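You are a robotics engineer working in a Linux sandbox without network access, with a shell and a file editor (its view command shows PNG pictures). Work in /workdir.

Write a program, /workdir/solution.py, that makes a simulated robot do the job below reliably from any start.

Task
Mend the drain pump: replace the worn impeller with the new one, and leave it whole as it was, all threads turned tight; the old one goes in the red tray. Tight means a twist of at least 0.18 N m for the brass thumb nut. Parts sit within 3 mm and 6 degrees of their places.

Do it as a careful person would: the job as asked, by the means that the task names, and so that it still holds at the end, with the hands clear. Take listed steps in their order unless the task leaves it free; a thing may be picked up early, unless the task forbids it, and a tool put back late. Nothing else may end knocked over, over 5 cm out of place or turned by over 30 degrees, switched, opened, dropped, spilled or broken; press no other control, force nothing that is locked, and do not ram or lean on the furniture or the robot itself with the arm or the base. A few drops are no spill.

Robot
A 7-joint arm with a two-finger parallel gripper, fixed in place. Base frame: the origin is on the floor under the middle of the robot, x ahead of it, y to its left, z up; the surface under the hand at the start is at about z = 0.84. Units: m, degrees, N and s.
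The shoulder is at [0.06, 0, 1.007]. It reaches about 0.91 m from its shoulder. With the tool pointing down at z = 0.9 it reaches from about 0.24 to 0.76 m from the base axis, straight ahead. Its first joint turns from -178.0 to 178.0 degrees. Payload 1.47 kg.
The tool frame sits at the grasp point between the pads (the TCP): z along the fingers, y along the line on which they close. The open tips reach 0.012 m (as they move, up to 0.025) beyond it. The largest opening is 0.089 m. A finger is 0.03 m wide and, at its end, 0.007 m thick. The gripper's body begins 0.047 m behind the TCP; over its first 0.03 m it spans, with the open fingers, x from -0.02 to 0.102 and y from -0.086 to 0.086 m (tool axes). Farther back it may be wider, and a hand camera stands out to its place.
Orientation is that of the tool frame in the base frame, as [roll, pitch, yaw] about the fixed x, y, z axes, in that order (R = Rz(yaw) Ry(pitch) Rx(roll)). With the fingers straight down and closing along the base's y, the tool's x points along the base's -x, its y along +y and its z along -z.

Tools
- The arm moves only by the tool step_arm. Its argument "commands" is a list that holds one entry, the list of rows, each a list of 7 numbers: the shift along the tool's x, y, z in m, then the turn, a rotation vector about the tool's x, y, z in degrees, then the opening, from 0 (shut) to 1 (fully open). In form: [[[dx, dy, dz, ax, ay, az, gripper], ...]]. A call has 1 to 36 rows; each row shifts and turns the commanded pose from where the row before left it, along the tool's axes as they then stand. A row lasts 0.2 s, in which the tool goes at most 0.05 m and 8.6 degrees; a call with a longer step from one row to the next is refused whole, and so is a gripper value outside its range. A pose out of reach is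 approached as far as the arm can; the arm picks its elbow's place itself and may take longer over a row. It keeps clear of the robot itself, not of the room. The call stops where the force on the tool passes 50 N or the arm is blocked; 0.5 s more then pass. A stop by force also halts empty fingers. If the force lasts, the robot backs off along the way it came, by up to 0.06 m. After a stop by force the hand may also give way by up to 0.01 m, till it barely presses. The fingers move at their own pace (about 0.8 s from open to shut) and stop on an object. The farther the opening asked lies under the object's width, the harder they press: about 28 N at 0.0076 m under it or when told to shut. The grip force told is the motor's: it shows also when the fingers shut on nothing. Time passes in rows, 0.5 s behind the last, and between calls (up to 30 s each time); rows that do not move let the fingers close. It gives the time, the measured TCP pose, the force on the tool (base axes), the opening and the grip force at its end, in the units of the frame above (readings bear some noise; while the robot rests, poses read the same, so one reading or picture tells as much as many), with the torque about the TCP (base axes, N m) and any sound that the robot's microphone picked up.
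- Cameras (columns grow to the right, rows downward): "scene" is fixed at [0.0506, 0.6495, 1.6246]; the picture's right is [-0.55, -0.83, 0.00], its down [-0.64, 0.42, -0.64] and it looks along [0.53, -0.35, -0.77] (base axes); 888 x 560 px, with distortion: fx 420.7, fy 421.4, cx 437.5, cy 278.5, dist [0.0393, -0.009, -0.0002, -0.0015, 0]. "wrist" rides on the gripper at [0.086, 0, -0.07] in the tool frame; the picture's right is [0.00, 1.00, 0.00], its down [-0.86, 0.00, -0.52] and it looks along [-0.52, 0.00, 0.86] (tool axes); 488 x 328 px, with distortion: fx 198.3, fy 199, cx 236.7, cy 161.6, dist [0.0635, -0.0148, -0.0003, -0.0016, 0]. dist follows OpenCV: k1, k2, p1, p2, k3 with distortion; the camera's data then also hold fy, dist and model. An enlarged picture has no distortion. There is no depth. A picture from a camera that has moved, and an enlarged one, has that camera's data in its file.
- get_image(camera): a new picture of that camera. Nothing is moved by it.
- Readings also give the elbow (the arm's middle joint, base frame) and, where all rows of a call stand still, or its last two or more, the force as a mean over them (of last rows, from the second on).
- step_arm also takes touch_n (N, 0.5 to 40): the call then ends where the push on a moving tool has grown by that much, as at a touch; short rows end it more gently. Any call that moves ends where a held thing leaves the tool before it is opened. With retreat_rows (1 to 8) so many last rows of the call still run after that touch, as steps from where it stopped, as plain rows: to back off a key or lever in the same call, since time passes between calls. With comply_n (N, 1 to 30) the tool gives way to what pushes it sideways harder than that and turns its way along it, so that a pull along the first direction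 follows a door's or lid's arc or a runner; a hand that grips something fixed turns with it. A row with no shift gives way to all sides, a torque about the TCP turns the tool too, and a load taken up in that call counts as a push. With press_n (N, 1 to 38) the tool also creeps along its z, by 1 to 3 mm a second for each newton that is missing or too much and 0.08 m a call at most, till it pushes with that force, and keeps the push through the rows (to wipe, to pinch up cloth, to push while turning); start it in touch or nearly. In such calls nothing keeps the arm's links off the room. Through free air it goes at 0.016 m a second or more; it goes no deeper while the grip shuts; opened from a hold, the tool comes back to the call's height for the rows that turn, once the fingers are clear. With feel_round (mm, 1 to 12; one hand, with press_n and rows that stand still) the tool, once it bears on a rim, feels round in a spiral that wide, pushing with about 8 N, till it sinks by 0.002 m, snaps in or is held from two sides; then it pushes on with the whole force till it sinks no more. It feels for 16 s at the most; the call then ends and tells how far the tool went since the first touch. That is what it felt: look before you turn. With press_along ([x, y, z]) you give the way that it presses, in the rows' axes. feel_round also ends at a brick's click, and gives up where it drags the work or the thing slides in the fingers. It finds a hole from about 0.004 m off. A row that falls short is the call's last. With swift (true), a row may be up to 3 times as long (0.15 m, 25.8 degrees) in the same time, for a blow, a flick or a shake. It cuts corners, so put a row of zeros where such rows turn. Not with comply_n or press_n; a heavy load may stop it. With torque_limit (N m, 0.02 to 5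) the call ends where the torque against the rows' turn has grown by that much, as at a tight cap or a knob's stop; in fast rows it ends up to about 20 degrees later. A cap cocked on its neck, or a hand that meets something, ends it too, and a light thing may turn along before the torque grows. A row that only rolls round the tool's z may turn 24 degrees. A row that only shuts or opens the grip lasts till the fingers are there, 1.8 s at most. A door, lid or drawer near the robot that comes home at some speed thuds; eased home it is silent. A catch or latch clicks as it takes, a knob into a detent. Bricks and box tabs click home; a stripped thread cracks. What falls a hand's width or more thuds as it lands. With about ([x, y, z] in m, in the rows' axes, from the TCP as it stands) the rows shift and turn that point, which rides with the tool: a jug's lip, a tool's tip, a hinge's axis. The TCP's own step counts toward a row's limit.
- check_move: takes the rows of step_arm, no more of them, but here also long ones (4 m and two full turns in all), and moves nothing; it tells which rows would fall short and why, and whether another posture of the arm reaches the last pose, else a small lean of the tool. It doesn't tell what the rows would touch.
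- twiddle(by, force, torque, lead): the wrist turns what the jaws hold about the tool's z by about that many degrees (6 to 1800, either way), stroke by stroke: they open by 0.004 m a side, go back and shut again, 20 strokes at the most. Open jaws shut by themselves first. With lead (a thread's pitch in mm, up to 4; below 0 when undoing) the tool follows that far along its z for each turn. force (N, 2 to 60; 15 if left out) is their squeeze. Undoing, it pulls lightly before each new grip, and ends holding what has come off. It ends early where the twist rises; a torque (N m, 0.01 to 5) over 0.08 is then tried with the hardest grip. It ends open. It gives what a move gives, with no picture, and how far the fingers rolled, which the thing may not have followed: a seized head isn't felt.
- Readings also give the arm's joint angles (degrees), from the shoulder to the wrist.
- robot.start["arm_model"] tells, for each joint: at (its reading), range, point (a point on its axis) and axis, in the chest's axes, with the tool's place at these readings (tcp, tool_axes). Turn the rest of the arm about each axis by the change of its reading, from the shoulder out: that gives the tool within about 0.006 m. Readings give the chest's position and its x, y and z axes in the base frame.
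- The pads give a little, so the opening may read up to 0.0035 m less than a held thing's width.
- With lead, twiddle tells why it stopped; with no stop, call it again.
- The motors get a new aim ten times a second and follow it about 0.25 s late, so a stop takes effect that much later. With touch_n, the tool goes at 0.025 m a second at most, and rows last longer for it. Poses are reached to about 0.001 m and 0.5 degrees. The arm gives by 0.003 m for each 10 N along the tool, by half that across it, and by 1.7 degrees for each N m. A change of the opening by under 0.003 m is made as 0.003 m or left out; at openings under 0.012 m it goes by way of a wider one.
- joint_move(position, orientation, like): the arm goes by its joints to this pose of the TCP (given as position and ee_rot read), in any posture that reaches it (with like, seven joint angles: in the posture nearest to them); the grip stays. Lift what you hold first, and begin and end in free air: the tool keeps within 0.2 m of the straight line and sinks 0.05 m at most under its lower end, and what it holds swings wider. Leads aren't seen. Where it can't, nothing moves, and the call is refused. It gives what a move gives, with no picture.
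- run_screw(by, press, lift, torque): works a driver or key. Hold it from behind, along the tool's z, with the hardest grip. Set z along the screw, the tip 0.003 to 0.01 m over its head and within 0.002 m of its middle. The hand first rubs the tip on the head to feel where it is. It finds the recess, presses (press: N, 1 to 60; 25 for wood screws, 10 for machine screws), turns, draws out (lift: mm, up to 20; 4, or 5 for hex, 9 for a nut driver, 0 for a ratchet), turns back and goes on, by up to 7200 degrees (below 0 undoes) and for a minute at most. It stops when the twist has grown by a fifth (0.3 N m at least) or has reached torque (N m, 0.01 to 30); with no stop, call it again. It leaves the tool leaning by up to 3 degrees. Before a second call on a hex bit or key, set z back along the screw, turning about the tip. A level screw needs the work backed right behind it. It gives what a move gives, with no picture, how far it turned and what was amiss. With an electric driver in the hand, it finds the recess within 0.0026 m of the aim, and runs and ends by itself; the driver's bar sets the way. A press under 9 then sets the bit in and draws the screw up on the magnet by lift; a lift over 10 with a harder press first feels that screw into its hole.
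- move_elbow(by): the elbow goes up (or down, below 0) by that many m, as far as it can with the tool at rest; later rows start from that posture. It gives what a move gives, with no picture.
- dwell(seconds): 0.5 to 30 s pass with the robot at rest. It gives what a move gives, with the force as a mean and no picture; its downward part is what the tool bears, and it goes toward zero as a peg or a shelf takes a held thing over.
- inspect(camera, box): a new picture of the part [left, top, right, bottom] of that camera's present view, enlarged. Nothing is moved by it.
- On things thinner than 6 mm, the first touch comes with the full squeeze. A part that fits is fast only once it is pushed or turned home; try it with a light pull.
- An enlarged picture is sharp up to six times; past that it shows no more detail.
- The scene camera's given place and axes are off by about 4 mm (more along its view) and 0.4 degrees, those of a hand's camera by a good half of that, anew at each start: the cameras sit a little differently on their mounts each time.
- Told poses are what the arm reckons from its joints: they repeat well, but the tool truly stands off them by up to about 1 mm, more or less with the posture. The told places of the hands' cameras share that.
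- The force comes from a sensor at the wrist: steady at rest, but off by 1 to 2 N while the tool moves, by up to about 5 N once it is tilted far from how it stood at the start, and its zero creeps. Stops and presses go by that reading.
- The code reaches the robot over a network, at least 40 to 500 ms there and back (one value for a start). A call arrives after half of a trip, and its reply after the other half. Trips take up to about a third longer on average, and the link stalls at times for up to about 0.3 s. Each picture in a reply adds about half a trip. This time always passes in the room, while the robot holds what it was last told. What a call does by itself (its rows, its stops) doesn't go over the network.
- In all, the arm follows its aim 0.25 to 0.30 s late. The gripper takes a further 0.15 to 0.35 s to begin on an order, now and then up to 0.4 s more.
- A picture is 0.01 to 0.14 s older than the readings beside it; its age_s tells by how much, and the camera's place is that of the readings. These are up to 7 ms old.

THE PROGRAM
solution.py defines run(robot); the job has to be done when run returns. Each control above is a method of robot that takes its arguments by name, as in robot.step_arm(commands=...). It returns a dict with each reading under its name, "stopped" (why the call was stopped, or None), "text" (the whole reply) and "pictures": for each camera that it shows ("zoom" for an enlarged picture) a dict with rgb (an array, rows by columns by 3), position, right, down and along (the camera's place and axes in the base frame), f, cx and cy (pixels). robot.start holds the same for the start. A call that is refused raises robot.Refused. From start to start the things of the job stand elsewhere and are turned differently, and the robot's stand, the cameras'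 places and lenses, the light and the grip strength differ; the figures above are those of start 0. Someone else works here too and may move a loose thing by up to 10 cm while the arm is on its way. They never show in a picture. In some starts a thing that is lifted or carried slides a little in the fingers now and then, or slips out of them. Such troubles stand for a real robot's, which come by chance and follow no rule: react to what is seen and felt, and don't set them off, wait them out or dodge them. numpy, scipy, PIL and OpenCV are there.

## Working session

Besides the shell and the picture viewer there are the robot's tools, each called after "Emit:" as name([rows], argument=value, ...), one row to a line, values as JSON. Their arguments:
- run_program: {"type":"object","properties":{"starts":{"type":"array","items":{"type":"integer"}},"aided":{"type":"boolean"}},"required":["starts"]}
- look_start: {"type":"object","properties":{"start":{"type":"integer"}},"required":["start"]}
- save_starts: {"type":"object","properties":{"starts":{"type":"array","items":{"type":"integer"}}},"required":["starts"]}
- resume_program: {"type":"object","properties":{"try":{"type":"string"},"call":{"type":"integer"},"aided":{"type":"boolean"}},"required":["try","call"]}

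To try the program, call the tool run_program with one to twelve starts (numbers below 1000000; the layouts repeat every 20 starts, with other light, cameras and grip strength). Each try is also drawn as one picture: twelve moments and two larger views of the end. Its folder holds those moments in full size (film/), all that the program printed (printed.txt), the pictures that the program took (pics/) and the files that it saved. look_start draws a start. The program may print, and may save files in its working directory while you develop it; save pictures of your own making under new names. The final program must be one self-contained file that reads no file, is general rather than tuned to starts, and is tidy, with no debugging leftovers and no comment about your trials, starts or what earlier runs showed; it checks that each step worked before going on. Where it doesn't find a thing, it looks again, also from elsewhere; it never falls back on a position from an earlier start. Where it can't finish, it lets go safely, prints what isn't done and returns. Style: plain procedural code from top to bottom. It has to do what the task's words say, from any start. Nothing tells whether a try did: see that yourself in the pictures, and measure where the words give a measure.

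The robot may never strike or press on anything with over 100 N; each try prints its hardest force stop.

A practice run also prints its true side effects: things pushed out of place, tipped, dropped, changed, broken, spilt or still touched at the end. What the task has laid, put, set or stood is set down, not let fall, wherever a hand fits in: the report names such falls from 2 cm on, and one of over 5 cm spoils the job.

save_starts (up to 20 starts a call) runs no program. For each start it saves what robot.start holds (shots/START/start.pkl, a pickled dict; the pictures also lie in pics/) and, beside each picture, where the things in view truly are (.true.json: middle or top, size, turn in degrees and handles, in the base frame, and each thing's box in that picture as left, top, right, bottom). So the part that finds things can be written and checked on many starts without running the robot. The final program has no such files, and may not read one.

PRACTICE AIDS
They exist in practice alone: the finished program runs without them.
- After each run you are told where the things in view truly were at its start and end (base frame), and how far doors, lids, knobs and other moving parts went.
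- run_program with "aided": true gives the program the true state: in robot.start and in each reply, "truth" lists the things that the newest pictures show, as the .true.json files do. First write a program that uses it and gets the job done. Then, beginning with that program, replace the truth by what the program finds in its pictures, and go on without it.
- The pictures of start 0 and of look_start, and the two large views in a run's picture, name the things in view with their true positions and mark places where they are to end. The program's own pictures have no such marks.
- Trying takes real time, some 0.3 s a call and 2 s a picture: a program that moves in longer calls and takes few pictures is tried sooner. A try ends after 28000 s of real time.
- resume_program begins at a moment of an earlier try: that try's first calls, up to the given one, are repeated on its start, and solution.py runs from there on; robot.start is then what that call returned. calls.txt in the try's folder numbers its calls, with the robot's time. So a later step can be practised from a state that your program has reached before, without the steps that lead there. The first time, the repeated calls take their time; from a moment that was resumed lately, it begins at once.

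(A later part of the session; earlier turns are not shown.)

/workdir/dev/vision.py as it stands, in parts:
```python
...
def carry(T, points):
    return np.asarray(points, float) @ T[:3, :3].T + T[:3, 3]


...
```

View /workdir/pics/t.png

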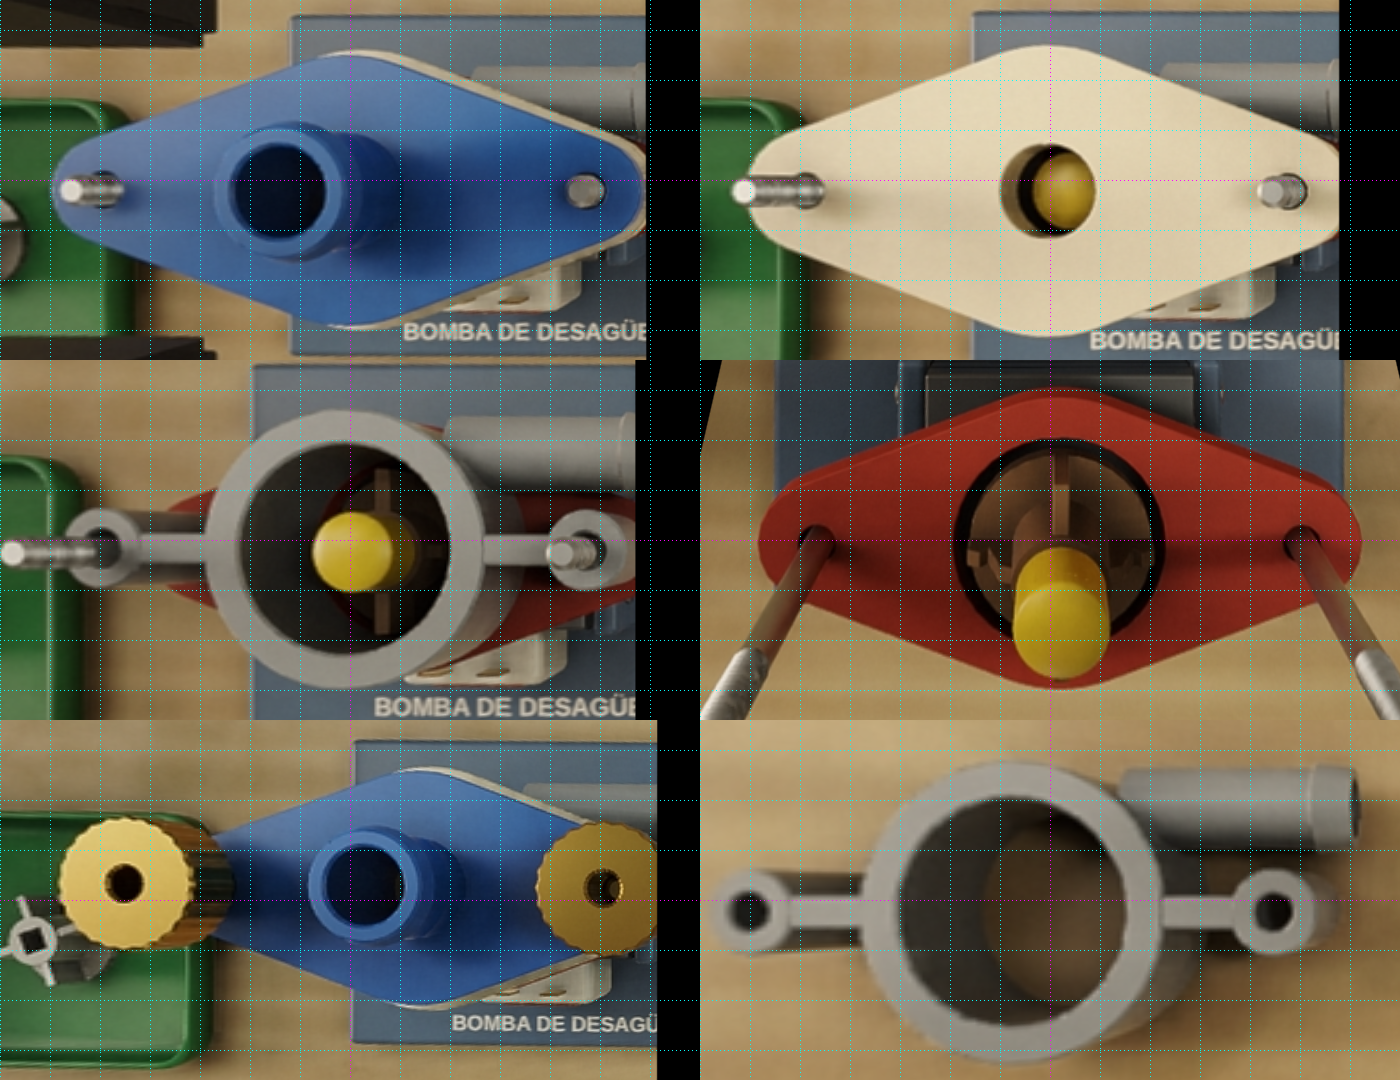

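```bash
cd /workdir; ls; ls dev; cat dev/vision.py
```

```text
dev
pics
runs
shots
solution.py
start0
base.py
e1.py
models.py
t1.py
tools.py
vision.py
vt.py
# ---------------------------------------------------------------- shapes (mm, z up from the foot)

WAYS = np.stack([np.cos(np.arange(180) * np.pi / 90), np.sin(np.arange(180) * np.pi / 90)], 1)


def disc(r, x=0.0, y=0.0):
    return [(x, y, r)]


def slab(dx, dy, r=0.05, x=0.0, y=0.0):
    return [(x + i * (dx / 2 - r), y + j * (dy / 2 - r), r) for i in (-1, 1) for j in (-1, 1)]


def flange(r_middle, r_end):
    return disc(r_middle) + disc(r_end, 0, -48) + disc(r_end, 0, 48)


def outline(discs, spacing):
    """Evenly spaced points round the convex hull of some discs, with their tangents."""
    cloud = np.vstack([np.array([x, y]) + r * WAYS for x, y, r in discs])
    ring = cloud[cv2.convexHull(cloud.astype(np.float32), returnPoints=False)[:, 0]]
    ring = np.vstack([ring, ring[:1]])
    run = np.r_[0, np.cumsum(np.linalg.norm(np.diff(ring, axis=0), axis=1))]
    n = 4 * max(5, int(run[-1] / spacing / 4))
    at = (np.arange(n) + 0.5) * run[-1] / n
    ahead, behind = [np.stack([np.interp((at + d) % run[-1], run, ring[:, k]) for k in (0, 1)], 1) for d in (0.2, -0.2)]
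    way = ahead - behind
    return (ahead + behind) / 2, way / np.linalg.norm(way, axis=1)[:, None]


def inside(solid, points, margin):
    reach, low, high = solid
    hit = (points[..., 2] > low + margin) & (points[..., 2] < high - margin)
    hit[hit] = (points[hit][:, :2] @ WAYS[::3].T - reach).max(-1) < -margin
    return hit


def shape(prisms, marks=(), blinds=(), paint=(), colour=None, turns=360, spacing=2.0):
    """A thing to look for, in m.

    prisms (discs, foot, top) give edges and hide what is behind them; marks (discs, z) only give
    edges; blinds only hide; paint (discs, z) are loops that lie on the thing's colour."""
    solids = [(np.max([WAYS[::3] @ [x, y] + r for x, y, r in discs], 0) / 1000, low / 1000, high / 1000)
              for discs, low, high in [*prisms, *blinds]]
    loops = [(discs, z, z == high) for discs, low, high in prisms for z in (high, low)] + [(*m, None) for m in marks]
    rows = []
    for k, (discs, z, top) in enumerate(loops):
        xy, way = outline(discs, spacing)
        points = np.c_[xy, np.full(len(xy), z)] / 1000
        free = np.ones(len(xy), bool)
        if top is not None:
            for solid in solids:
                free &= ~inside(solid, points + [0, 0, -0.0005 if top else 0.0005], 0.0002)
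        rows.append(np.c_[points, way, np.zeros(len(xy)), np.full(len(xy), top is not False), np.full(len(xy), k)][free])
    rows = np.vstack(rows)
    skin = [np.c_[xy, np.full(len(xy), z)] / 1000 for discs, z in paint for xy in [outline(discs, 4 * spacing)[0]]]
    return SimpleNamespace(points=rows[:, :3], ways=rows[:, 3:6], upper=rows[:, 6] > 0, loop=rows[:, 7].astype(int), solids=solids,
                           skin=np.vstack(skin), colour=colour, turns=turns, height=rows[:, 2].max(),
                           radius=np.linalg.norm(rows[:, :2], axis=1).max())


# ---------------------------------------------------------------- poses and cameras

def pose(position, yaw=0.0):
    T = np.eye(4)
    T[:3, :3] = Rotation.from_euler('z', yaw, degrees=True).as_matrix()
    T[:3, 3] = position
    return T


def nudged(T, by):
    """T shifted (m) and turned (rad) along its own axes."""
    D = pose(by[:3])
    D[:3, :3] = Rotation.from_rotvec(by[3:]).as_matrix()
    return T @ D


def carry(T, points):
    return np.asarray(points, float) @ T[:3, :3].T + T[:3, 3]


def yaw_of(T):
    return np.degrees(np.arctan2(-T[0, 1], T[1, 1]))


def lean_of(T):
    return np.degrees(np.arccos(min(1.0, abs(T[2, 2]))))


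def wrap(angle, period=360.0):
    return (angle + period / 2) % period - period / 2


def view_of(picture, error=np.zeros(6), tool=None, width=0.0):
    told = np.eye(4)
    told[:3] = np.c_[picture['right'], picture['down'], picture['along'], picture['position']]
    told[:3, :3] = Rotation.from_matrix(told[:3, :3]).as_matrix()
    dist = picture.get('dist')
    return SimpleNamespace(rgb=cv2.GaussianBlur(picture['rgb'].astype(np.float32), (0, 0), 0.8), told=told,
                           camera=nudged(told, error), f=np.array([picture['f'], picture.get('fy', picture['f'])]),
                           centre=np.array([picture['cx'], picture['cy']]),
                           dist=np.zeros(5) if dist is None else dist, tool=tool, width=width)


def project(view, points, camera=None):
    local = carry(np.linalg.inv(view.camera if camera is None else camera), points)
    x, y = [np.clip(local[..., k] / np.maximum(local[..., 2], 1e-3), -1.8, 1.8) for k in (0, 1)]
    k1, k2, p1, p2, k3 = view.dist
    r2 = x * x + y * y
    gain = 1 + r2 * (k1 + r2 * (k2 + r2 * k3))
    return np.stack([x * gain + 2 * p1 * x * y + p2 * (r2 + 2 * x * x),
                     y * gain + 2 * p2 * x * y + p1 * (r2 + 2 * y * y)], -1) * view.f + view.centre


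def sample(view, pixels):
    pixels = pixels.astype(np.float32)
    return cv2.remap(view.rgb, pixels[..., 0], pixels[..., 1], cv2.INTER_LINEAR, borderMode=cv2.BORDER_REPLICATE)


def framed(view, pixels):
    return np.all((pixels > 3) & (pixels < np.array(view.rgb.shape[1::-1]) - 4), -1)


def tip_reach(width):
    """How far the finger tips stand beyond the TCP at this opening."""
    return float(np.interp(width, [0, 0.015, 0.03, 0.045, 0.06, 0.075, 0.089],
                           [0.0242, 0.025, 0.0249, 0.0235, 0.0208, 0.0173, 0.0121]))


def visible(view, thing, T, points):
    """Which of a thing's points are in the picture, hidden neither by the thing nor by the fingers."""
    rays = carry(np.linalg.inv(T), view.camera[:3, 3]) - points
    rays /= np.linalg.norm(rays, axis=1)[:, None]
    path = points[:, None] + rays[:, None] * np.geomspace(0.001, 0.16, 40)[:, None]
    seen = framed(view, project(view, carry(T, points)))
    for solid in thing.solids:
        seen &= ~inside(solid, path, 0.0001).any(1)
    if view.tool is not None:
        x, y, z = np.moveaxis(np.abs(carry(np.linalg.inv(view.tool) @ T, path) - [0, 0, -1]), -1, 0)
        behind = 1 + tip_reach(view.width) + 0.001 - z
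        out = y - view.width / 2
        seen &= ~((x < 0.0165) & (behind > 0) & (out > -0.0008) & (out < 0.009 + 0.7 * behind)).any(1)
    return seen


# ---------------------------------------------------------------- finding things in a picture

def tint(rgb, colour):
    """1 where a pixel has the colour (ranges of log red/green and log blue/green), fading to 0."""
    level = np.log(rgb + 4)
    red, blue = level[..., 0] - level[..., 1], level[..., 2] - level[..., 1]
    miss = np.max([colour[0] - red, red - colour[1], colour[2] - blue, blue - colour[3]], 0)
    return np.clip(1 - miss / 0.08, 0, 1) * (rgb.max(-1) > 35)


def plan_view(view, centre, z, half, cell):
    """The picture laid flat on the height z: rows run along y, columns along x."""
    span = np.arange(-half, half + 1) * cell
    x, y = np.meshgrid(centre[0] + span, centre[1] + span)
    pixels = project(view, np.stack([x, y, np.full_like(x, z)], -1))
    return sample(view, pixels), framed(view, pixels)


def search(view, thing, guess, reach, swing=180.0, count=3):
    """The likeliest level poses of a thing within reach (m) and swing (degrees) of a guess."""
    cell = max(0.0007, thing.radius / 55)
    n, rim = int(reach / cell) + 1, int(thing.radius / cell) + 2
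    seen = np.flatnonzero(thing.upper & (visible(view, thing, guess, thing.points) | (reach > 0.03)))
    seen = seen[::max(1, len(seen) // 110)]
    if not len(seen):
        return []
    edges, paint = {}, {}
    for z in np.unique(thing.points[seen, 2]):
        rgb, valid = plan_view(view, guess[:2, 3], guess[2, 3] + z, n + rim, cell)
        dx, dy = [cv2.Sobel(np.log(rgb + 30), cv2.CV_32F, k, 1 - k) / 8 for k in (1, 0)]
        field = np.stack([(dx * dx - dy * dy).sum(-1), 2 * (dx * dy).sum(-1)], -1)
        field *= (valid / (np.linalg.norm(field, axis=-1) + 0.025 ** 2))[..., None]
        edges[z] = cv2.split(cv2.GaussianBlur(field, (0, 0), 0.8))
    for z in np.unique(thing.skin[:, 2]):
        rgb, valid = plan_view(view, guess[:2, 3], guess[2, 3] + z, n + rim, cell)
        paint[z] = (tint(rgb, thing.colour) * valid).astype(np.float32)
    stride = np.degrees(2.0 * cell / thing.radius)
    swing = min(swing, thing.turns / 2)
    best, best_yaw = np.full((2 * n + 1,) * 2, -1.0, np.float32), np.zeros((2 * n + 1,) * 2)
    for yaw in yaw_of(guess) + np.linspace(-swing, swing, 2 * int(swing / stride) + 1):
        turn = pose([0, 0, 0], yaw)
        score = np.zeros_like(best)
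        for (x, y, z), (a, b, _) in zip(carry(turn, thing.points[seen]), carry(turn, thing.ways[seen])):
            i, j = rim + round(y / cell), rim + round(x / cell)
            for layer, weight in zip(edges[z], (b * b - a * a, -2 * a * b)):
                score += layer[i:i + 2 * n + 1, j:j + 2 * n + 1] * np.float32(weight / len(seen))
        for x, y, z in carry(turn, thing.skin):
            i, j = rim + round(y / cell), rim + round(x / cell)
            score += paint[z][i:i + 2 * n + 1, j:j + 2 * n + 1] * np.float32(0.5 / len(thing.skin))
        best_yaw[score > best] = yaw
        best = np.maximum(best, score)
    found = []
    for _ in range(count):
        i, j = np.unravel_index(best.argmax(), best.shape)
        found.append(pose(guess[:3, 3] + [(j - n) * cell, (i - n) * cell, 0], best_yaw[i, j]))
        best[max(0, i - 5):i + 6, max(0, j - 5):j + 6] = -1
    return found


def edges_near(view, thing, T, reach):
    """For each visible point of the outline, the picture's edges that cross its normal within reach."""
    seen = visible(view, thing, T, thing.points)
    points = thing.points[seen]
    if len(points) < 12:
        return None
    pixels = project(view, carry(T, points))
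    way = project(view, carry(T, points + 1e-4 * thing.ways[seen])) - pixels
    way /= np.linalg.norm(way, axis=1)[:, None]
    normal = way[:, ::-1] * [1, -1]
    scale = view.f[0] / np.linalg.norm(T[:3, 3] + T[:3, 2] * thing.height - view.camera[:3, 3])
    offsets = np.arange(-int(2 * reach * scale) - 6, int(2 * reach * scale) + 7) / 2
    across = pixels[:, None] + normal[:, None] * offsets[:, None]
    profile = np.log(np.mean([sample(view, across + s * way[:, None]) for s in (-1.5, 0, 1.5)], 0) + 30)
    slope = np.linalg.norm(profile[:, 3:] - profile[:, :-3], axis=-1) / 1.5
    left, middle, right = slope[:, :-2], slope[:, 1:-1], slope[:, 2:]
    peak = (middle > left) & (middle >= right)
    places = (offsets[2:-3] + 0.25) + 0.25 * (left - right) / np.minimum(left - 2 * middle + right, -1e-9) * peak
    strength = peak * middle ** 2 / (middle ** 2 + 0.035 ** 2)
    return SimpleNamespace(view=view, points=points, pixels=pixels, normal=normal, places=places, strength=strength, scale=scale, seen=seen)


def fit(views, thing, T, freedom, reach=0.002, error=None):
    """Pulls a thing's outline onto the edges in some views.

    freedom: how far each of the six ways of the pose may be off (m, rad). With error, the camera's
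    error is fitted too. Gives the pose, the share of the outline that was met, and that error."""
    spread = np.r_[freedom, [] if error is None else [0.003] * 3 + [0.006] * 3]
    state = np.r_[np.zeros(6), [] if error is None else error]

    def misses(found, s):
        return np.concatenate([((project(e.view, carry(nudged(T, s[:6]), e.points),
                                         None if error is None else nudged(e.view.told, s[6:]))
                                 - e.pixels) * e.normal).sum(1) for e in found])

    for span in (reach, reach / 2, reach / 4, 0.0):
        if error is not None:
            for view in views:
                view.camera = nudged(view.told, state[6:])
        found = [edges_near(view, thing, nudged(T, state[:6]), 2 * span + 0.0005) for view in views]
        if any(e is None for e in found):
            return T, 0.0, error
        slopes = np.stack([(misses(found, state + 1e-5 * unit) - misses(found, state)) / 1e-5 for unit in np.eye(len(state))], 1)
        for _ in range(5):
            now = np.split(misses(found, state), np.cumsum([len(e.points) for e in found])[:-1])
            gaps, weights = [], []
            for e, at in zip(found, now):
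                gap = e.places - at[:, None]
                pull = e.strength * np.exp(-0.5 * (gap / max(0.7, e.scale * max(0.6 * span, 0.00025))) ** 2)
                pick = np.arange(len(at)), pull.argmax(1)
                gaps.append(gap[pick])
                weights.append(pull[pick])
            gap, weight = np.concatenate(gaps), np.concatenate(weights)
            weighted = slopes.T * weight / 4
            state = state + np.linalg.solve(weighted @ slopes + np.diag(spread ** -2.0), weighted @ gap - state / spread ** 2)
    return nudged(T, state[:6]), min(np.mean(w > 0.2) for w in weights), state[6:]


def painted(view, thing, T):
    """The share of a thing's visible skin that has its colour."""
    seen = visible(view, thing, T, thing.skin)
    return tint(sample(view, project(view, carry(T, thing.skin[seen]))[None]), thing.colour).mean() if seen.any() else 0.0
```

```bash
cd /workdir; cat dev/models.py; cat dev/vt.py; cat dev/t1.py; cat dev/base.py; cat dev/tools.py; nproc
```

```text
BLUE, SLATE, CREAM, GREY = (-1.3, -0.1, 0.12, 1.0), (-0.45, -0.02, 0.0, 0.4), (-0.03, 0.14, -0.26, 0.02), (-0.08, 0.12, -0.2, 0.08)
BRASS, YELLOW, RED, BROWN = (0.0, 0.7, -2.5, -0.2), (0.0, 0.35, -2.5, -0.55), (0.6, 2.5, -0.7, 0.4), (0.25, 0.75, -0.8, -0.2)
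STUD_HOLES = [disc(3.8, 0, -48), disc(3.8, 0, 48)]

NUT = shape([(disc(13.2), 10, 20)], [(disc(3.6), 20)], [(disc(8), 0, 10)], [(disc(6), 20), (disc(11), 20)], BRASS, 0, 1.2)
COVER = shape([(flange(27, 10.5), 0, 6)], [(h, 6) for h in STUD_HOLES] + [(disc(8), 26)], [(disc(11.3), 6, 25.5)],
              [(flange(23, 7.5), 6)], BLUE, 180)
PLATE = shape([(flange(29, 12), 0, 6)], [(h, 6) for h in STUD_HOLES + [disc(9.4)]], [], [(flange(25, 8), 6), (disc(14), 6)], CREAM, 180)
CHAMBER = shape([(disc(28), 0, 27), (disc(8, 0, -48), 0, 27), (disc(8, 0, 48), 0, 27)],
                [(h, 27) for h in STUD_HOLES + [disc(21.3)]], [(slab(6, 84), 0, 27), (slab(15, 50, 1, 20, -36), 6, 21)],
                [(disc(24.5), 27), (disc(6, 0, -48), 27), (disc(6, 0, 48), 27), (slab(5, 28, 1, 20, -44), 20)], GREY, 360)
CAP = shape([(disc(8), 0, 11)], [], [], [(disc(3), 11), (disc(6), 11)], YELLOW, 0, 1.0)
IMPELLER = shape([(disc(18), 0, 3), (disc(8), 3, 16), (slab(36, 3), 3, 16), (slab(3, 36), 3, 16)], [(slab(8.4, 8.4), 16)], [],
                 [(disc(7), 16), (disc(14), 3)], GREY, 90, 1.0)
TRAY = shape([], [(slab(100, 120, 10), 25), (slab(93, 113, 7), 25)], [], [(slab(70, 90, 5), 4), (slab(30, 40, 5), 4)], RED, 180, 4.0)
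BASE = [(slab(120, 170, 3), 0, 10)]
MOTOR = [(slab(56, 84), 10, 50), (slab(30, 44, 2, -30, 0), 15, 48), (disc(24), 50, 78)]
PUMP = shape(BASE + [(flange(29, 12), 78, 84)], [(disc(21), 84)], MOTOR, [(slab(108, 158, 3), 10)], SLATE, 360, 3.0)
WHOLE = shape(BASE + [(flange(27, 10.5), 117, 123), (disc(13.2, 0, -48), 133, 143), (disc(13.2, 0, 48), 133, 143)],
              [(disc(3.6, 0, -48), 143), (disc(3.6, 0, 48), 143), (disc(8), 143)], MOTOR + [(flange(29, 12), 78, 117), (disc(11.3), 123, 142.5)],
              [(flange(23, 7.5), 123)], BLUE, 180, 2.5)
LEVEL = [0.004, 0.004, 0.0003, 0.001, 0.001, 0.08]
FREE = [0.004, 0.004, 0.003, 0.03, 0.03, 0.08]
from types import SimpleNamespace
import numpy as np, cv2, pickle, time
from scipy.spatial.transform import Rotation
from tools import tile, save
exec(open('/workdir/dev/vision.py').read()); exec(open('/workdir/dev/models.py').read())
np.set_printoptions(precision=2, suppress=True, linewidth=170)
def getv(run, name, err=np.zeros(6), w=0.089):
    r = pickle.load(open(f'/workdir/runs/{run}/{name}.pkl', 'rb'))
    T = np.eye(4); T[:3,:3] = r['R']; T[:3,3] = r['p']
    return view_of(list(r['pictures'].values())[0], err, T, w)
def draw(v, thing, T, k=1.5):
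    im = cv2.resize(np.clip(v.rgb,0,255).astype(np.uint8), None, fx=k, fy=k, interpolation=cv2.INTER_CUBIC)
    s = visible(v, thing, T, thing.points)
    for p in project(v, carry(T, thing.points[s])): cv2.circle(im, tuple(int(round(x*16)) for x in (p+0.5)*k-0.5), 14, (255,0,255), -1, cv2.LINE_AA, 4)
    return im
def loops(pairs, thing):
    """per loop: outward offset and dz (mm) that the edges ask for"""
    A = {}
    for v, T in pairs:
        e = edges_near(v, thing, T, 0.0012)
        pull = e.strength*np.exp(-0.5*(e.places/(e.scale*0.0007))**2); pick = np.arange(len(pull)), pull.argmax(1)
        gap, w = e.places[pick], pull[pick]
        out = np.cross(thing.ways[e.seen], [0,0,1])
        J = [((project(v, carry(T, e.points + d*1e-4)) - e.pixels)*e.normal).sum(1)*10 for d in (out, np.array([0,0,1.]))]
        for k, a, b, g, ww in zip(thing.loop[e.seen], *J, gap, w): A.setdefault(k, []).append((a, b, g, ww, e.scale))
    for k in sorted(A):
        a = np.array(A[k]); W = a[:,3].copy()
        for _ in range(6):
            M = a[:,:2]*np.sqrt(W)[:,None]; x = np.linalg.solve(M.T@M + 0.3*np.eye(2), M.T@(a[:,2]*np.sqrt(W)))
            res = (a[:,2]-a[:,:2]@x)/a[:,4]*1000; W = a[:,3]*np.exp(-0.5*(res/0.3)**2)
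        print('  loop', k, 'z %.1f' % (thing.points[thing.loop==k][0,2]*1000), 'n', len(a), 'met %.2f' % np.mean(W>0.2), 'dr,dz', x)
def pp(T): return '%s yaw %.2f lean %.2f' % (T[:3,3]*1000, yaw_of(T), lean_of(T))
from vt import *
ims=[]; pairs=[]
for s,c,yaw in ((1,(.53,.17),0),(5,(.495,-.325),-45),(13,(.63,.07),0),(16,(.58,.22),0)):
    vs=[getv(f'008_start{s}',n) for n in ('v0','v1','v2')]
    t=time.time()
    G=search(vs[0],WHOLE,pose([c[0]+.03,c[1]-.05,.84],yaw+20),0.1)[0]; print(s,pp(G),time.time()-t)
    err=np.zeros(6)
    for reach in (0.005,0.002):
        G,q,err=fit(vs,WHOLE,G,[.004,.004,.0005,.003,.003,.05],reach,err)
    print('  ',pp(G),q,err*1000,time.time()-t)
    for v in vs: v.camera=nudged(v.told,err); pairs.append((v,G))
    if s in (1,13): ims+= [draw(v,WHOLE,G) for v in vs[:2]]
loops(pairs,WHOLE)
save('t',tile(ims,2))
import numpy as np, cv2, pickle
from scipy.spatial.transform import Rotation as Rot

class S: pass
st = S()

def rot_of(r):
    return Rot.from_euler('xyz', r['ee_rot'], degrees=True).as_matrix()

def Rz(a): return Rot.from_euler('z', a, degrees=True).as_matrix()

def down(yaw, tilt=0.0):
    return Rz(yaw) @ np.diag([-1., 1, -1]) @ Rot.from_euler('y', tilt, degrees=True).as_matrix()

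def note(r, reset=True):
    st.r = r
    st.p = np.array(r['position'], float)
    st.R = rot_of(r)
    h = np.degrees(np.arctan2(-st.R[0, 1], st.R[1, 1]))
    near = 180 + np.degrees(np.arctan2(st.p[1], st.p[0])) - r['joint angles'][6]
    st.h = near + (h - near + 180) % 360 - 180
    if reset: st.cp, st.cR = st.p.copy(), st.R.copy()
    h = np.degrees(np.arctan2(-st.cR[0, 1], st.cR[1, 1]))
    st.ch = near + (h - near + 180) % 360 - 180
    return r

def rows_to(p1, h1, tilt=0.0, step=0.04):
    p0, R0, h0 = st.cp, st.cR, st.ch
    lean = Rot.from_matrix(down(h0).T @ R0).as_rotvec()
    goal = np.radians([0, tilt, 0])
    n = int(max(1, np.ceil(np.linalg.norm(p1 - p0) / step), np.ceil(np.hypot(h1 - h0, np.degrees(np.linalg.norm(goal - lean))) / 8.0)))
    rows, Ra = [], R0
    for i in range(1, n + 1):
        Rb = down(h0 + (h1 - h0) * i / n) @ Rot.from_rotvec(lean + (goal - lean) * i / n).as_matrix()
        rows.append([*(Ra.T @ (p1 - p0) / n), *np.degrees(Rot.from_matrix(Ra.T @ Rb).as_rotvec()), st.g])
        Ra = Rb
    return [[float(v) for v in r] for r in rows]

def step(rows, **kw):
    for i in range(0, len(rows), 36):
        part = rows[i:i+36]
        r = st.robot.step_arm(commands=[part], **kw)
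        for row in part:
            st.cp = st.cp + st.cR @ row[:3]
            st.cR = st.cR @ Rot.from_rotvec(row[3:6], degrees=True).as_matrix()
        off = bool(r['stopped']) or 'out of reach' in r['text'] or 'press_n' in kw or 'comply_n' in kw
        note(r, off)
        if r['stopped']: break
    return r

def move(p, h=None, tilt=0.0, step_=0.04, **kw):
    return step(rows_to(np.array(p, float), st.ch if h is None else h, tilt, step_), **kw)

def settle(p, h, tol=0.0004):
    p = np.array(p, float)
    move(p, h)
    for i in range(6):
        e = p - st.p
        w = Rot.from_matrix(st.R.T @ down(h)).as_rotvec(degrees=True)
        if np.linalg.norm(e[:2]) < tol and abs(e[2]) < 2 * tol and np.linalg.norm(w) < 0.25: break
        step([[*map(float, st.R.T @ e * 0.7), *map(float, w * 0.7), st.g]])
    st.cp, st.cR = p, down(h)
    st.ch = h
    return i

def keep(name, r):
    pickle.dump(r, open(name + '.pkl', 'wb'))
    for c, pic in r.get('pictures', {}).items():
        cv2.imwrite(f'{name}_{c}.png', pic['rgb'][..., ::-1])

def begin(robot):
    st.robot = robot
    note(robot.start)
    st.g = 1.0

def show(tag, r=None):
    r = r or st.r
    print(tag, 't', r.get('time'), 'p', r.get('position'), r.get('ee_rot'), 'F', r.get('wrist_force'), 'T', r.get('torque'), 'w', r.get('grip_width'), r.get('gripper_force'), 'q7', r.get('joint angles')[6], 'STOP' if r['stopped'] else '')
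    extra = [l[:150] for l in r['text'].split('\n') if not l.startswith(('time','position','ee_rot','wrist_force','torque:','grip_width','gripper_force','joint','elbow','chest'))]
    if extra: print('    ', extra)

def things(names, cam='wrist', name=None, box=None):
    r = st.robot.get_image(camera=cam) if box is None else st.robot.inspect(camera=cam, box=box)
    r['p'] = st.p; r['R'] = st.R
    if name: keep(name, r)
    for t in r.get('truth', []):
        if any(n in t['name'] for n in names): print('      ', t['name'], t.get('centre'), t.get('size'), t.get('yaw'), t.get('tilt'), t.get('foot_top_z'))
    return r

def grip(w):
    st.g = float(np.clip(w / 0.089, 0, 1))
    return step([[0, 0, 0, 0, 0, 0, st.g]])

def rpy(R): return [float(v) for v in Rot.from_matrix(R).as_euler('xyz', degrees=True)]

def tip(w): return float(np.interp(w, [0, .015, .03, .045, .06, .075, .089], [.0242, .025, .0249, .0235, .0208, .0173, .0121]))

def roll(a, dz=0.0, **kw):
    n = int(np.ceil(abs(a) / 23.5))
    return step([[0, 0, dz / n, 0, 0, a / n, st.g]] * n, **kw)

def put(xy, h, zguess, open_w, high=1.05):
    move([st.p[0], st.p[1], high])
    move([xy[0], xy[1], high], h)
    move([xy[0], xy[1], zguess + 0.008], h)
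    move([xy[0], xy[1], zguess - 0.01], h, step_=0.002, touch_n=3); show('put')
    grip(open_w)
    move([xy[0], xy[1], 0.95], h)
import numpy as np, cv2, json, pickle
def project(pic, P):
    P = np.asarray(P, float)
    d = P - pic['position']
    x, y, z = d @ pic['right'], d @ pic['down'], d @ pic['along']
    x = x / z; y = y / z
    if pic.get('dist') is not None:
        k1, k2, p1, p2, k3 = pic['dist']
        r2 = x*x + y*y
        k = 1 + k1*r2 + k2*r2**2 + k3*r2**3
        x, y = x*k + 2*p1*x*y + p2*(r2+2*x*x), y*k + p1*(r2+2*y*y) + 2*p2*x*y
    return np.stack([pic['f']*x + pic['cx'], pic.get('fy', pic['f'])*y + pic['cy']], -1)
def ortho(pic, c, yaw, z, half, res):
    a = np.radians(yaw); ex = np.array([np.cos(a), np.sin(a), 0]); ey = np.array([-np.sin(a), np.cos(a), 0])
    u = np.arange(-half[0], half[0], res); v = np.arange(half[1], -half[1], -res)
    U, V = np.meshgrid(u, v)
    P = np.array([c[0], c[1], z]) + U[..., None]*ex + V[..., None]*ey
    uv = project(pic, P).astype(np.float32)
    return cv2.remap(pic['rgb'], uv[..., 0], uv[..., 1], cv2.INTER_LINEAR)
def truth(s):
    t = {}
    for c in ('scene', 'wrist'):
        for x in json.load(open(f'/workdir/shots/{s}/pics/000_{c}.true.json'))['things']:
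            t[x['name']] = x
    return t
def start(s): return pickle.load(open(f'/workdir/shots/{s}/start.pkl', 'rb'))
def tile(ims, n):
    h = max(i.shape[0] for i in ims); w = max(i.shape[1] for i in ims)
    ims = [np.pad(i, ((0, h-i.shape[0]), (0, w-i.shape[1]), (0, 0))) for i in ims]
    while len(ims) % n: ims.append(np.zeros_like(ims[0]))
    return np.vstack([np.hstack(ims[i:i+n]) for i in range(0, len(ims), n)])
def save(name, rgb): cv2.imwrite('/workdir/pics/' + name + '.png', np.ascontiguousarray(rgb[..., ::-1]))
def load(run, name):
    r = pickle.load(open(f'/workdir/runs/{run}/{name}.pkl', 'rb'))
    return list(r['pictures'].values())[0]
def grid(im, half, res, every=0.01):
    im = im.copy(); h, w = im.shape[:2]
    for k in np.arange(-20, 21):
        u = int(round((half[0] + k*every) / res)); v = int(round((half[1] - k*every) / res))
        col = (255, 0, 255) if k == 0 else (0, 255, 255)
        if 0 <= u < w: im[::4, u] = col
        if 0 <= v < h: im[v, ::4] = col
    return im
2
```

```bash
cd /workdir/dev; python - <<'E'
s=open('vision.py').read()
s=s.replace("""        for (x, y, z), (a, b, _) in zip(carry(turn, thing.points[seen]), carry(turn, thing.ways[seen])):
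""","""        for (x, y, _), z, (a, b, _) in zip(carry(turn, thing.points[seen]), thing.points[seen, 2], carry(turn, thing.ways[seen])):
""")
s=s.replace("""        for x, y, z in carry(turn, thing.skin):
""","""        for (x, y, _), z in zip(carry(turn, thing.skin), thing.skin[:, 2]):
""")
open('vision.py','w').write(s)
E
python t1.py; cat ../runs/008_start1/printed.txt | head -30
```

```text
1 [530.11 170.45 840.  ] yaw -0.93 lean 0.00 0.22864866256713867
   [530.54 169.88 840.19] yaw 0.16 lean 0.27 0.8797250859106529 [-1.14 -1.96  2.75  0.27  2.22  2.31] 0.5705523490905762
5 [ 498.84 -330.16  840.  ] yaw -45.93 lean 0.00 0.21237778663635254
   [ 495.22 -325.42  840.07] yaw -45.19 lean 0.05 0.8901515151515151 [-1.05  2.11  2.78 -9.42  2.07 -0.11] 0.5363328456878662
13 [633.84  70.45 840.  ] yaw -0.93 lean 0.00 0.2042238712310791
   [632.23  68.17 840.01] yaw -0.57 lean 0.17 0.8701923076923077 [ 0.68  0.03  0.25 -5.05  2.26  0.79] 0.525693416595459
16 [583.84 222.32 840.  ] yaw -0.93 lean 0.00 0.20405125617980957
   [580.36 219.99 839.94] yaw 0.15 lean 0.05 0.8725961538461539 [ 2.63  2.74  0.33 -2.94 -1.77 -2.77] 0.5151057243347168
  loop 0 z 10.0 n 1785 met 0.86 dr,dz [0.03 0.08]
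  loop 2 z 123.0 n 288 met 0.74 dr,dz [-0.05 -0.19]
  loop 3 z 117.0 n 67 met 0.55 dr,dz [-0.05  0.73]
  loop 4 z 143.0 n 358 met 0.71 dr,dz [-0.03  0.15]
  loop 5 z 133.0 n 142 met 0.76 dr,dz [ 0.18 -0.48]
  loop 6 z 143.0 n 361 met 0.83 dr,dz [0.06 0.02]
  loop 7 z 133.0 n 144 met 0.58 dr,dz [-0.17 -1.12]
  loop 8 z 143.0 n 240 met 0.62 dr,dz [-0.11  0.11]
  loop 9 z 143.0 n 240 met 0.70 dr,dz [-0.23 -0.23]
  loop 10 z 143.0 n 240 met 0.70 dr,dz [-0.12 -0.22]
jm t 3.9 p [0.4803, 0.1699, 1.1601] [-180.0, 0.2, -0.1] F [-0.3, 0.2, -0.1] T [-0.03, -0.04, -0.01] w 0.0888 0.0 q7 22.0 
[ 0.94 -0.99  4.81] err [ 0.26 -0.5  -0.21] [-180.0, 0.0, 90.1] [12.3, 3.9, 8.1, 99.5, -0.5, 76.7, -69.6]
[ 0.8  -4.09  2.76] err [-0.22 -0.11 -0.07] [-180.0, 0.0, 90.1] [12.4, 3.2, 8.2, 100.8, -0.4, 76.0, -69.5]
[ 3.71  2.69 -2.  ] err [-0.04 -0.78  0.23] [-180.0, 0.0, 90.1] [12.6, 3.9, 8.3, 99.7, -0.5, 76.4, -69.1]
[-4.48 -2.21  0.15] err [-0.64 -0.5  -0.02] [-180.0, -0.1, 90.1] [12.3, 3.2, 8.1, 100.6, -0.4, 76.3, -69.6]
[-4.39 -0.41 -2.35] err [-0.75 -0.41  0.14] [-180.0, -0.1, 90.1] [12.0, 2.8, 7.9, 100.7, -0.3, 76.5, -70.2]
[-3.79 -2.82 -1.64] err [-0.34 -0.71  0.08] [-180.0, 0.0, 90.1] [11.8, 2.0, 7.7, 101.3, -0.2, 76.7, -70.5]
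[ 0.73  1.85 -0.23] err [-0.18 -0.45  0.  ] [-180.0, 0.0, 90.1] [11.9, 2.4, 7.8, 100.7, -0.3, 76.9, -70.4]
[ 1.75 -0.85  0.45] err [-0.33  0.01  0.65] [-180.0, 0.0, 90.1] [12.0, 2.4, 7.9, 100.9, -0.3, 76.7, -70.2]
[ 1.54  0.16 -1.27] err [-0.27 -0.74 -0.08] [-180.0, 0.0, 90.1] [12.1, 2.4, 7.9, 100.6, -0.3, 77.0, -70.0]
[-1.75 -0.87  0.42] err [-0.61 -0.69  0.6 ] [-180.0, 0.0, 90.1] [11.9, 2.2, 7.8, 101.1, -0.3, 76.8, -70.3]
[-1.94 -0.4  -0.31] err [-0.28  0.11 -0.19] [-180.0, 0.0, 90.1] [11.8, 2.1, 7.8, 100.9, -0.3, 76.9, -70.4]
[1.59 0.63 1.04] err [-0.57 -0.02 -0.24] [-180.0, 0.0, 90.1] [11.9, 2.3, 7.8, 100.9, -0.3, 76.8, -70.3]
[-0.64 -0.13  0.76] err [-0.23  0.11  0.  ] [-180.0, 0.0, 90.1] [11.9, 2.3, 7.8, 101.1, -0.3, 76.7, -70.3]
[ 0.6  -0.51  0.61] err [-0.13 -0.48  0.69] [-180.0, 0.0, 90.1] [11.9, 2.2, 7.9, 101.5, -0.3, 76.4, -70.2]
[0.85 0.49 0.17] err [-0.09 -0.67  0.22] [-180.0, 0.0, 90.1] [12.0, 2.3, 7.9, 101.2, -0.3, 76.5, -70.2]
[-0.13  0.59  0.8 ] err [-0.66 -0.16  0.73] [-180.0, 0.0, 90.1] [11.9, 2.4, 7.9, 101.3, -0.3, 76.3, -70.2]
[0.8  0.58 0.16] err [-0.46 -0.04  0.17] [-180.0, 0.0, 90.1] [12.0, 2.6, 7.9, 101.1, -0.3, 76.4, -70.1]
[-0.88 -0.    0.48] err [ 0.21 -0.04 -0.21] [-180.0, 0.0, 90.1] [12.0, 2.6, 7.9, 101.1, -0.3, 76.4, -70.1]
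[-0.46  0.14  0.15] err [-0.33 -0.08  0.14] [-180.0, 0.0, 90.1] [11.9, 2.5, 7.8, 101.1, -0.3, 76.3, -70.3]
[ 0.23 -0.39 -0.22] err [-0.15 -0.59  0.06] [-180.0, 0.0, 90.1] [11.9, 2.4, 7.9, 101.3, -0.3, 76.3, -70.2]
[-0.1  -0.27  0.41] err [-0.15 -0.42  0.65] [-180.0, 0.0, 90.1] [11.9, 2.4, 7.9, 101.5, -0.3, 76.2, -70.2]
[-0.38  0.25 -0.2 ] err [ 0.23 -0.57  0.75] [-180.0, 0.0, 90.1] [11.9, 2.4, 7.9, 101.4, -0.3, 76.2, -70.2]
[0.37 0.31 0.15] err [-0.14 -0.88  0.6 ] [-180.0, 0.0, 90.1] [11.9, 2.4, 7.9, 101.4, -0.3, 76.2, -70.2]
[-0.48  0.01  0.15] err [-0.26  0.01  0.25] [-180.0, 0.0, 90.1] [11.9, 2.5, 7.8, 101.3, -0.3, 76.2, -70.3]
[0.3 0.  0. ] err [-0.46 -0.09  0.35] [-180.0, 0.0, 90.1] [11.9, 2.5, 7.8, 101.3, -0.3, 76.2, -70.3]
[0.3 0.  0. ] err [-0.76  0.01  0.35] [-180.0, 0.0, 90.1] [11.9, 2.5, 7.8, 101.3, -0.3, 76.2, -70.3]
[0.3 0.  0. ] err [-0.76 -0.89  0.45] [-180.0, 0.0, 90.1] [11.9, 2.4, 7.9, 101.5, -0.3, 76.2, -70.2]
[0.3 0.  0. ] err [ 0.14 -0.49  0.25] [-180.0, 0.0, 90.1] [12.0, 2.6, 7.9, 101.3, -0.3, 76.2, -70.1]
[0.3 0.  0. ] err [-0.46 -0.29  0.25] [-180.0, 0.0, 90.1] [12.0, 2.6, 7.9, 101.2, -0.3, 76.2, -70.2]
```

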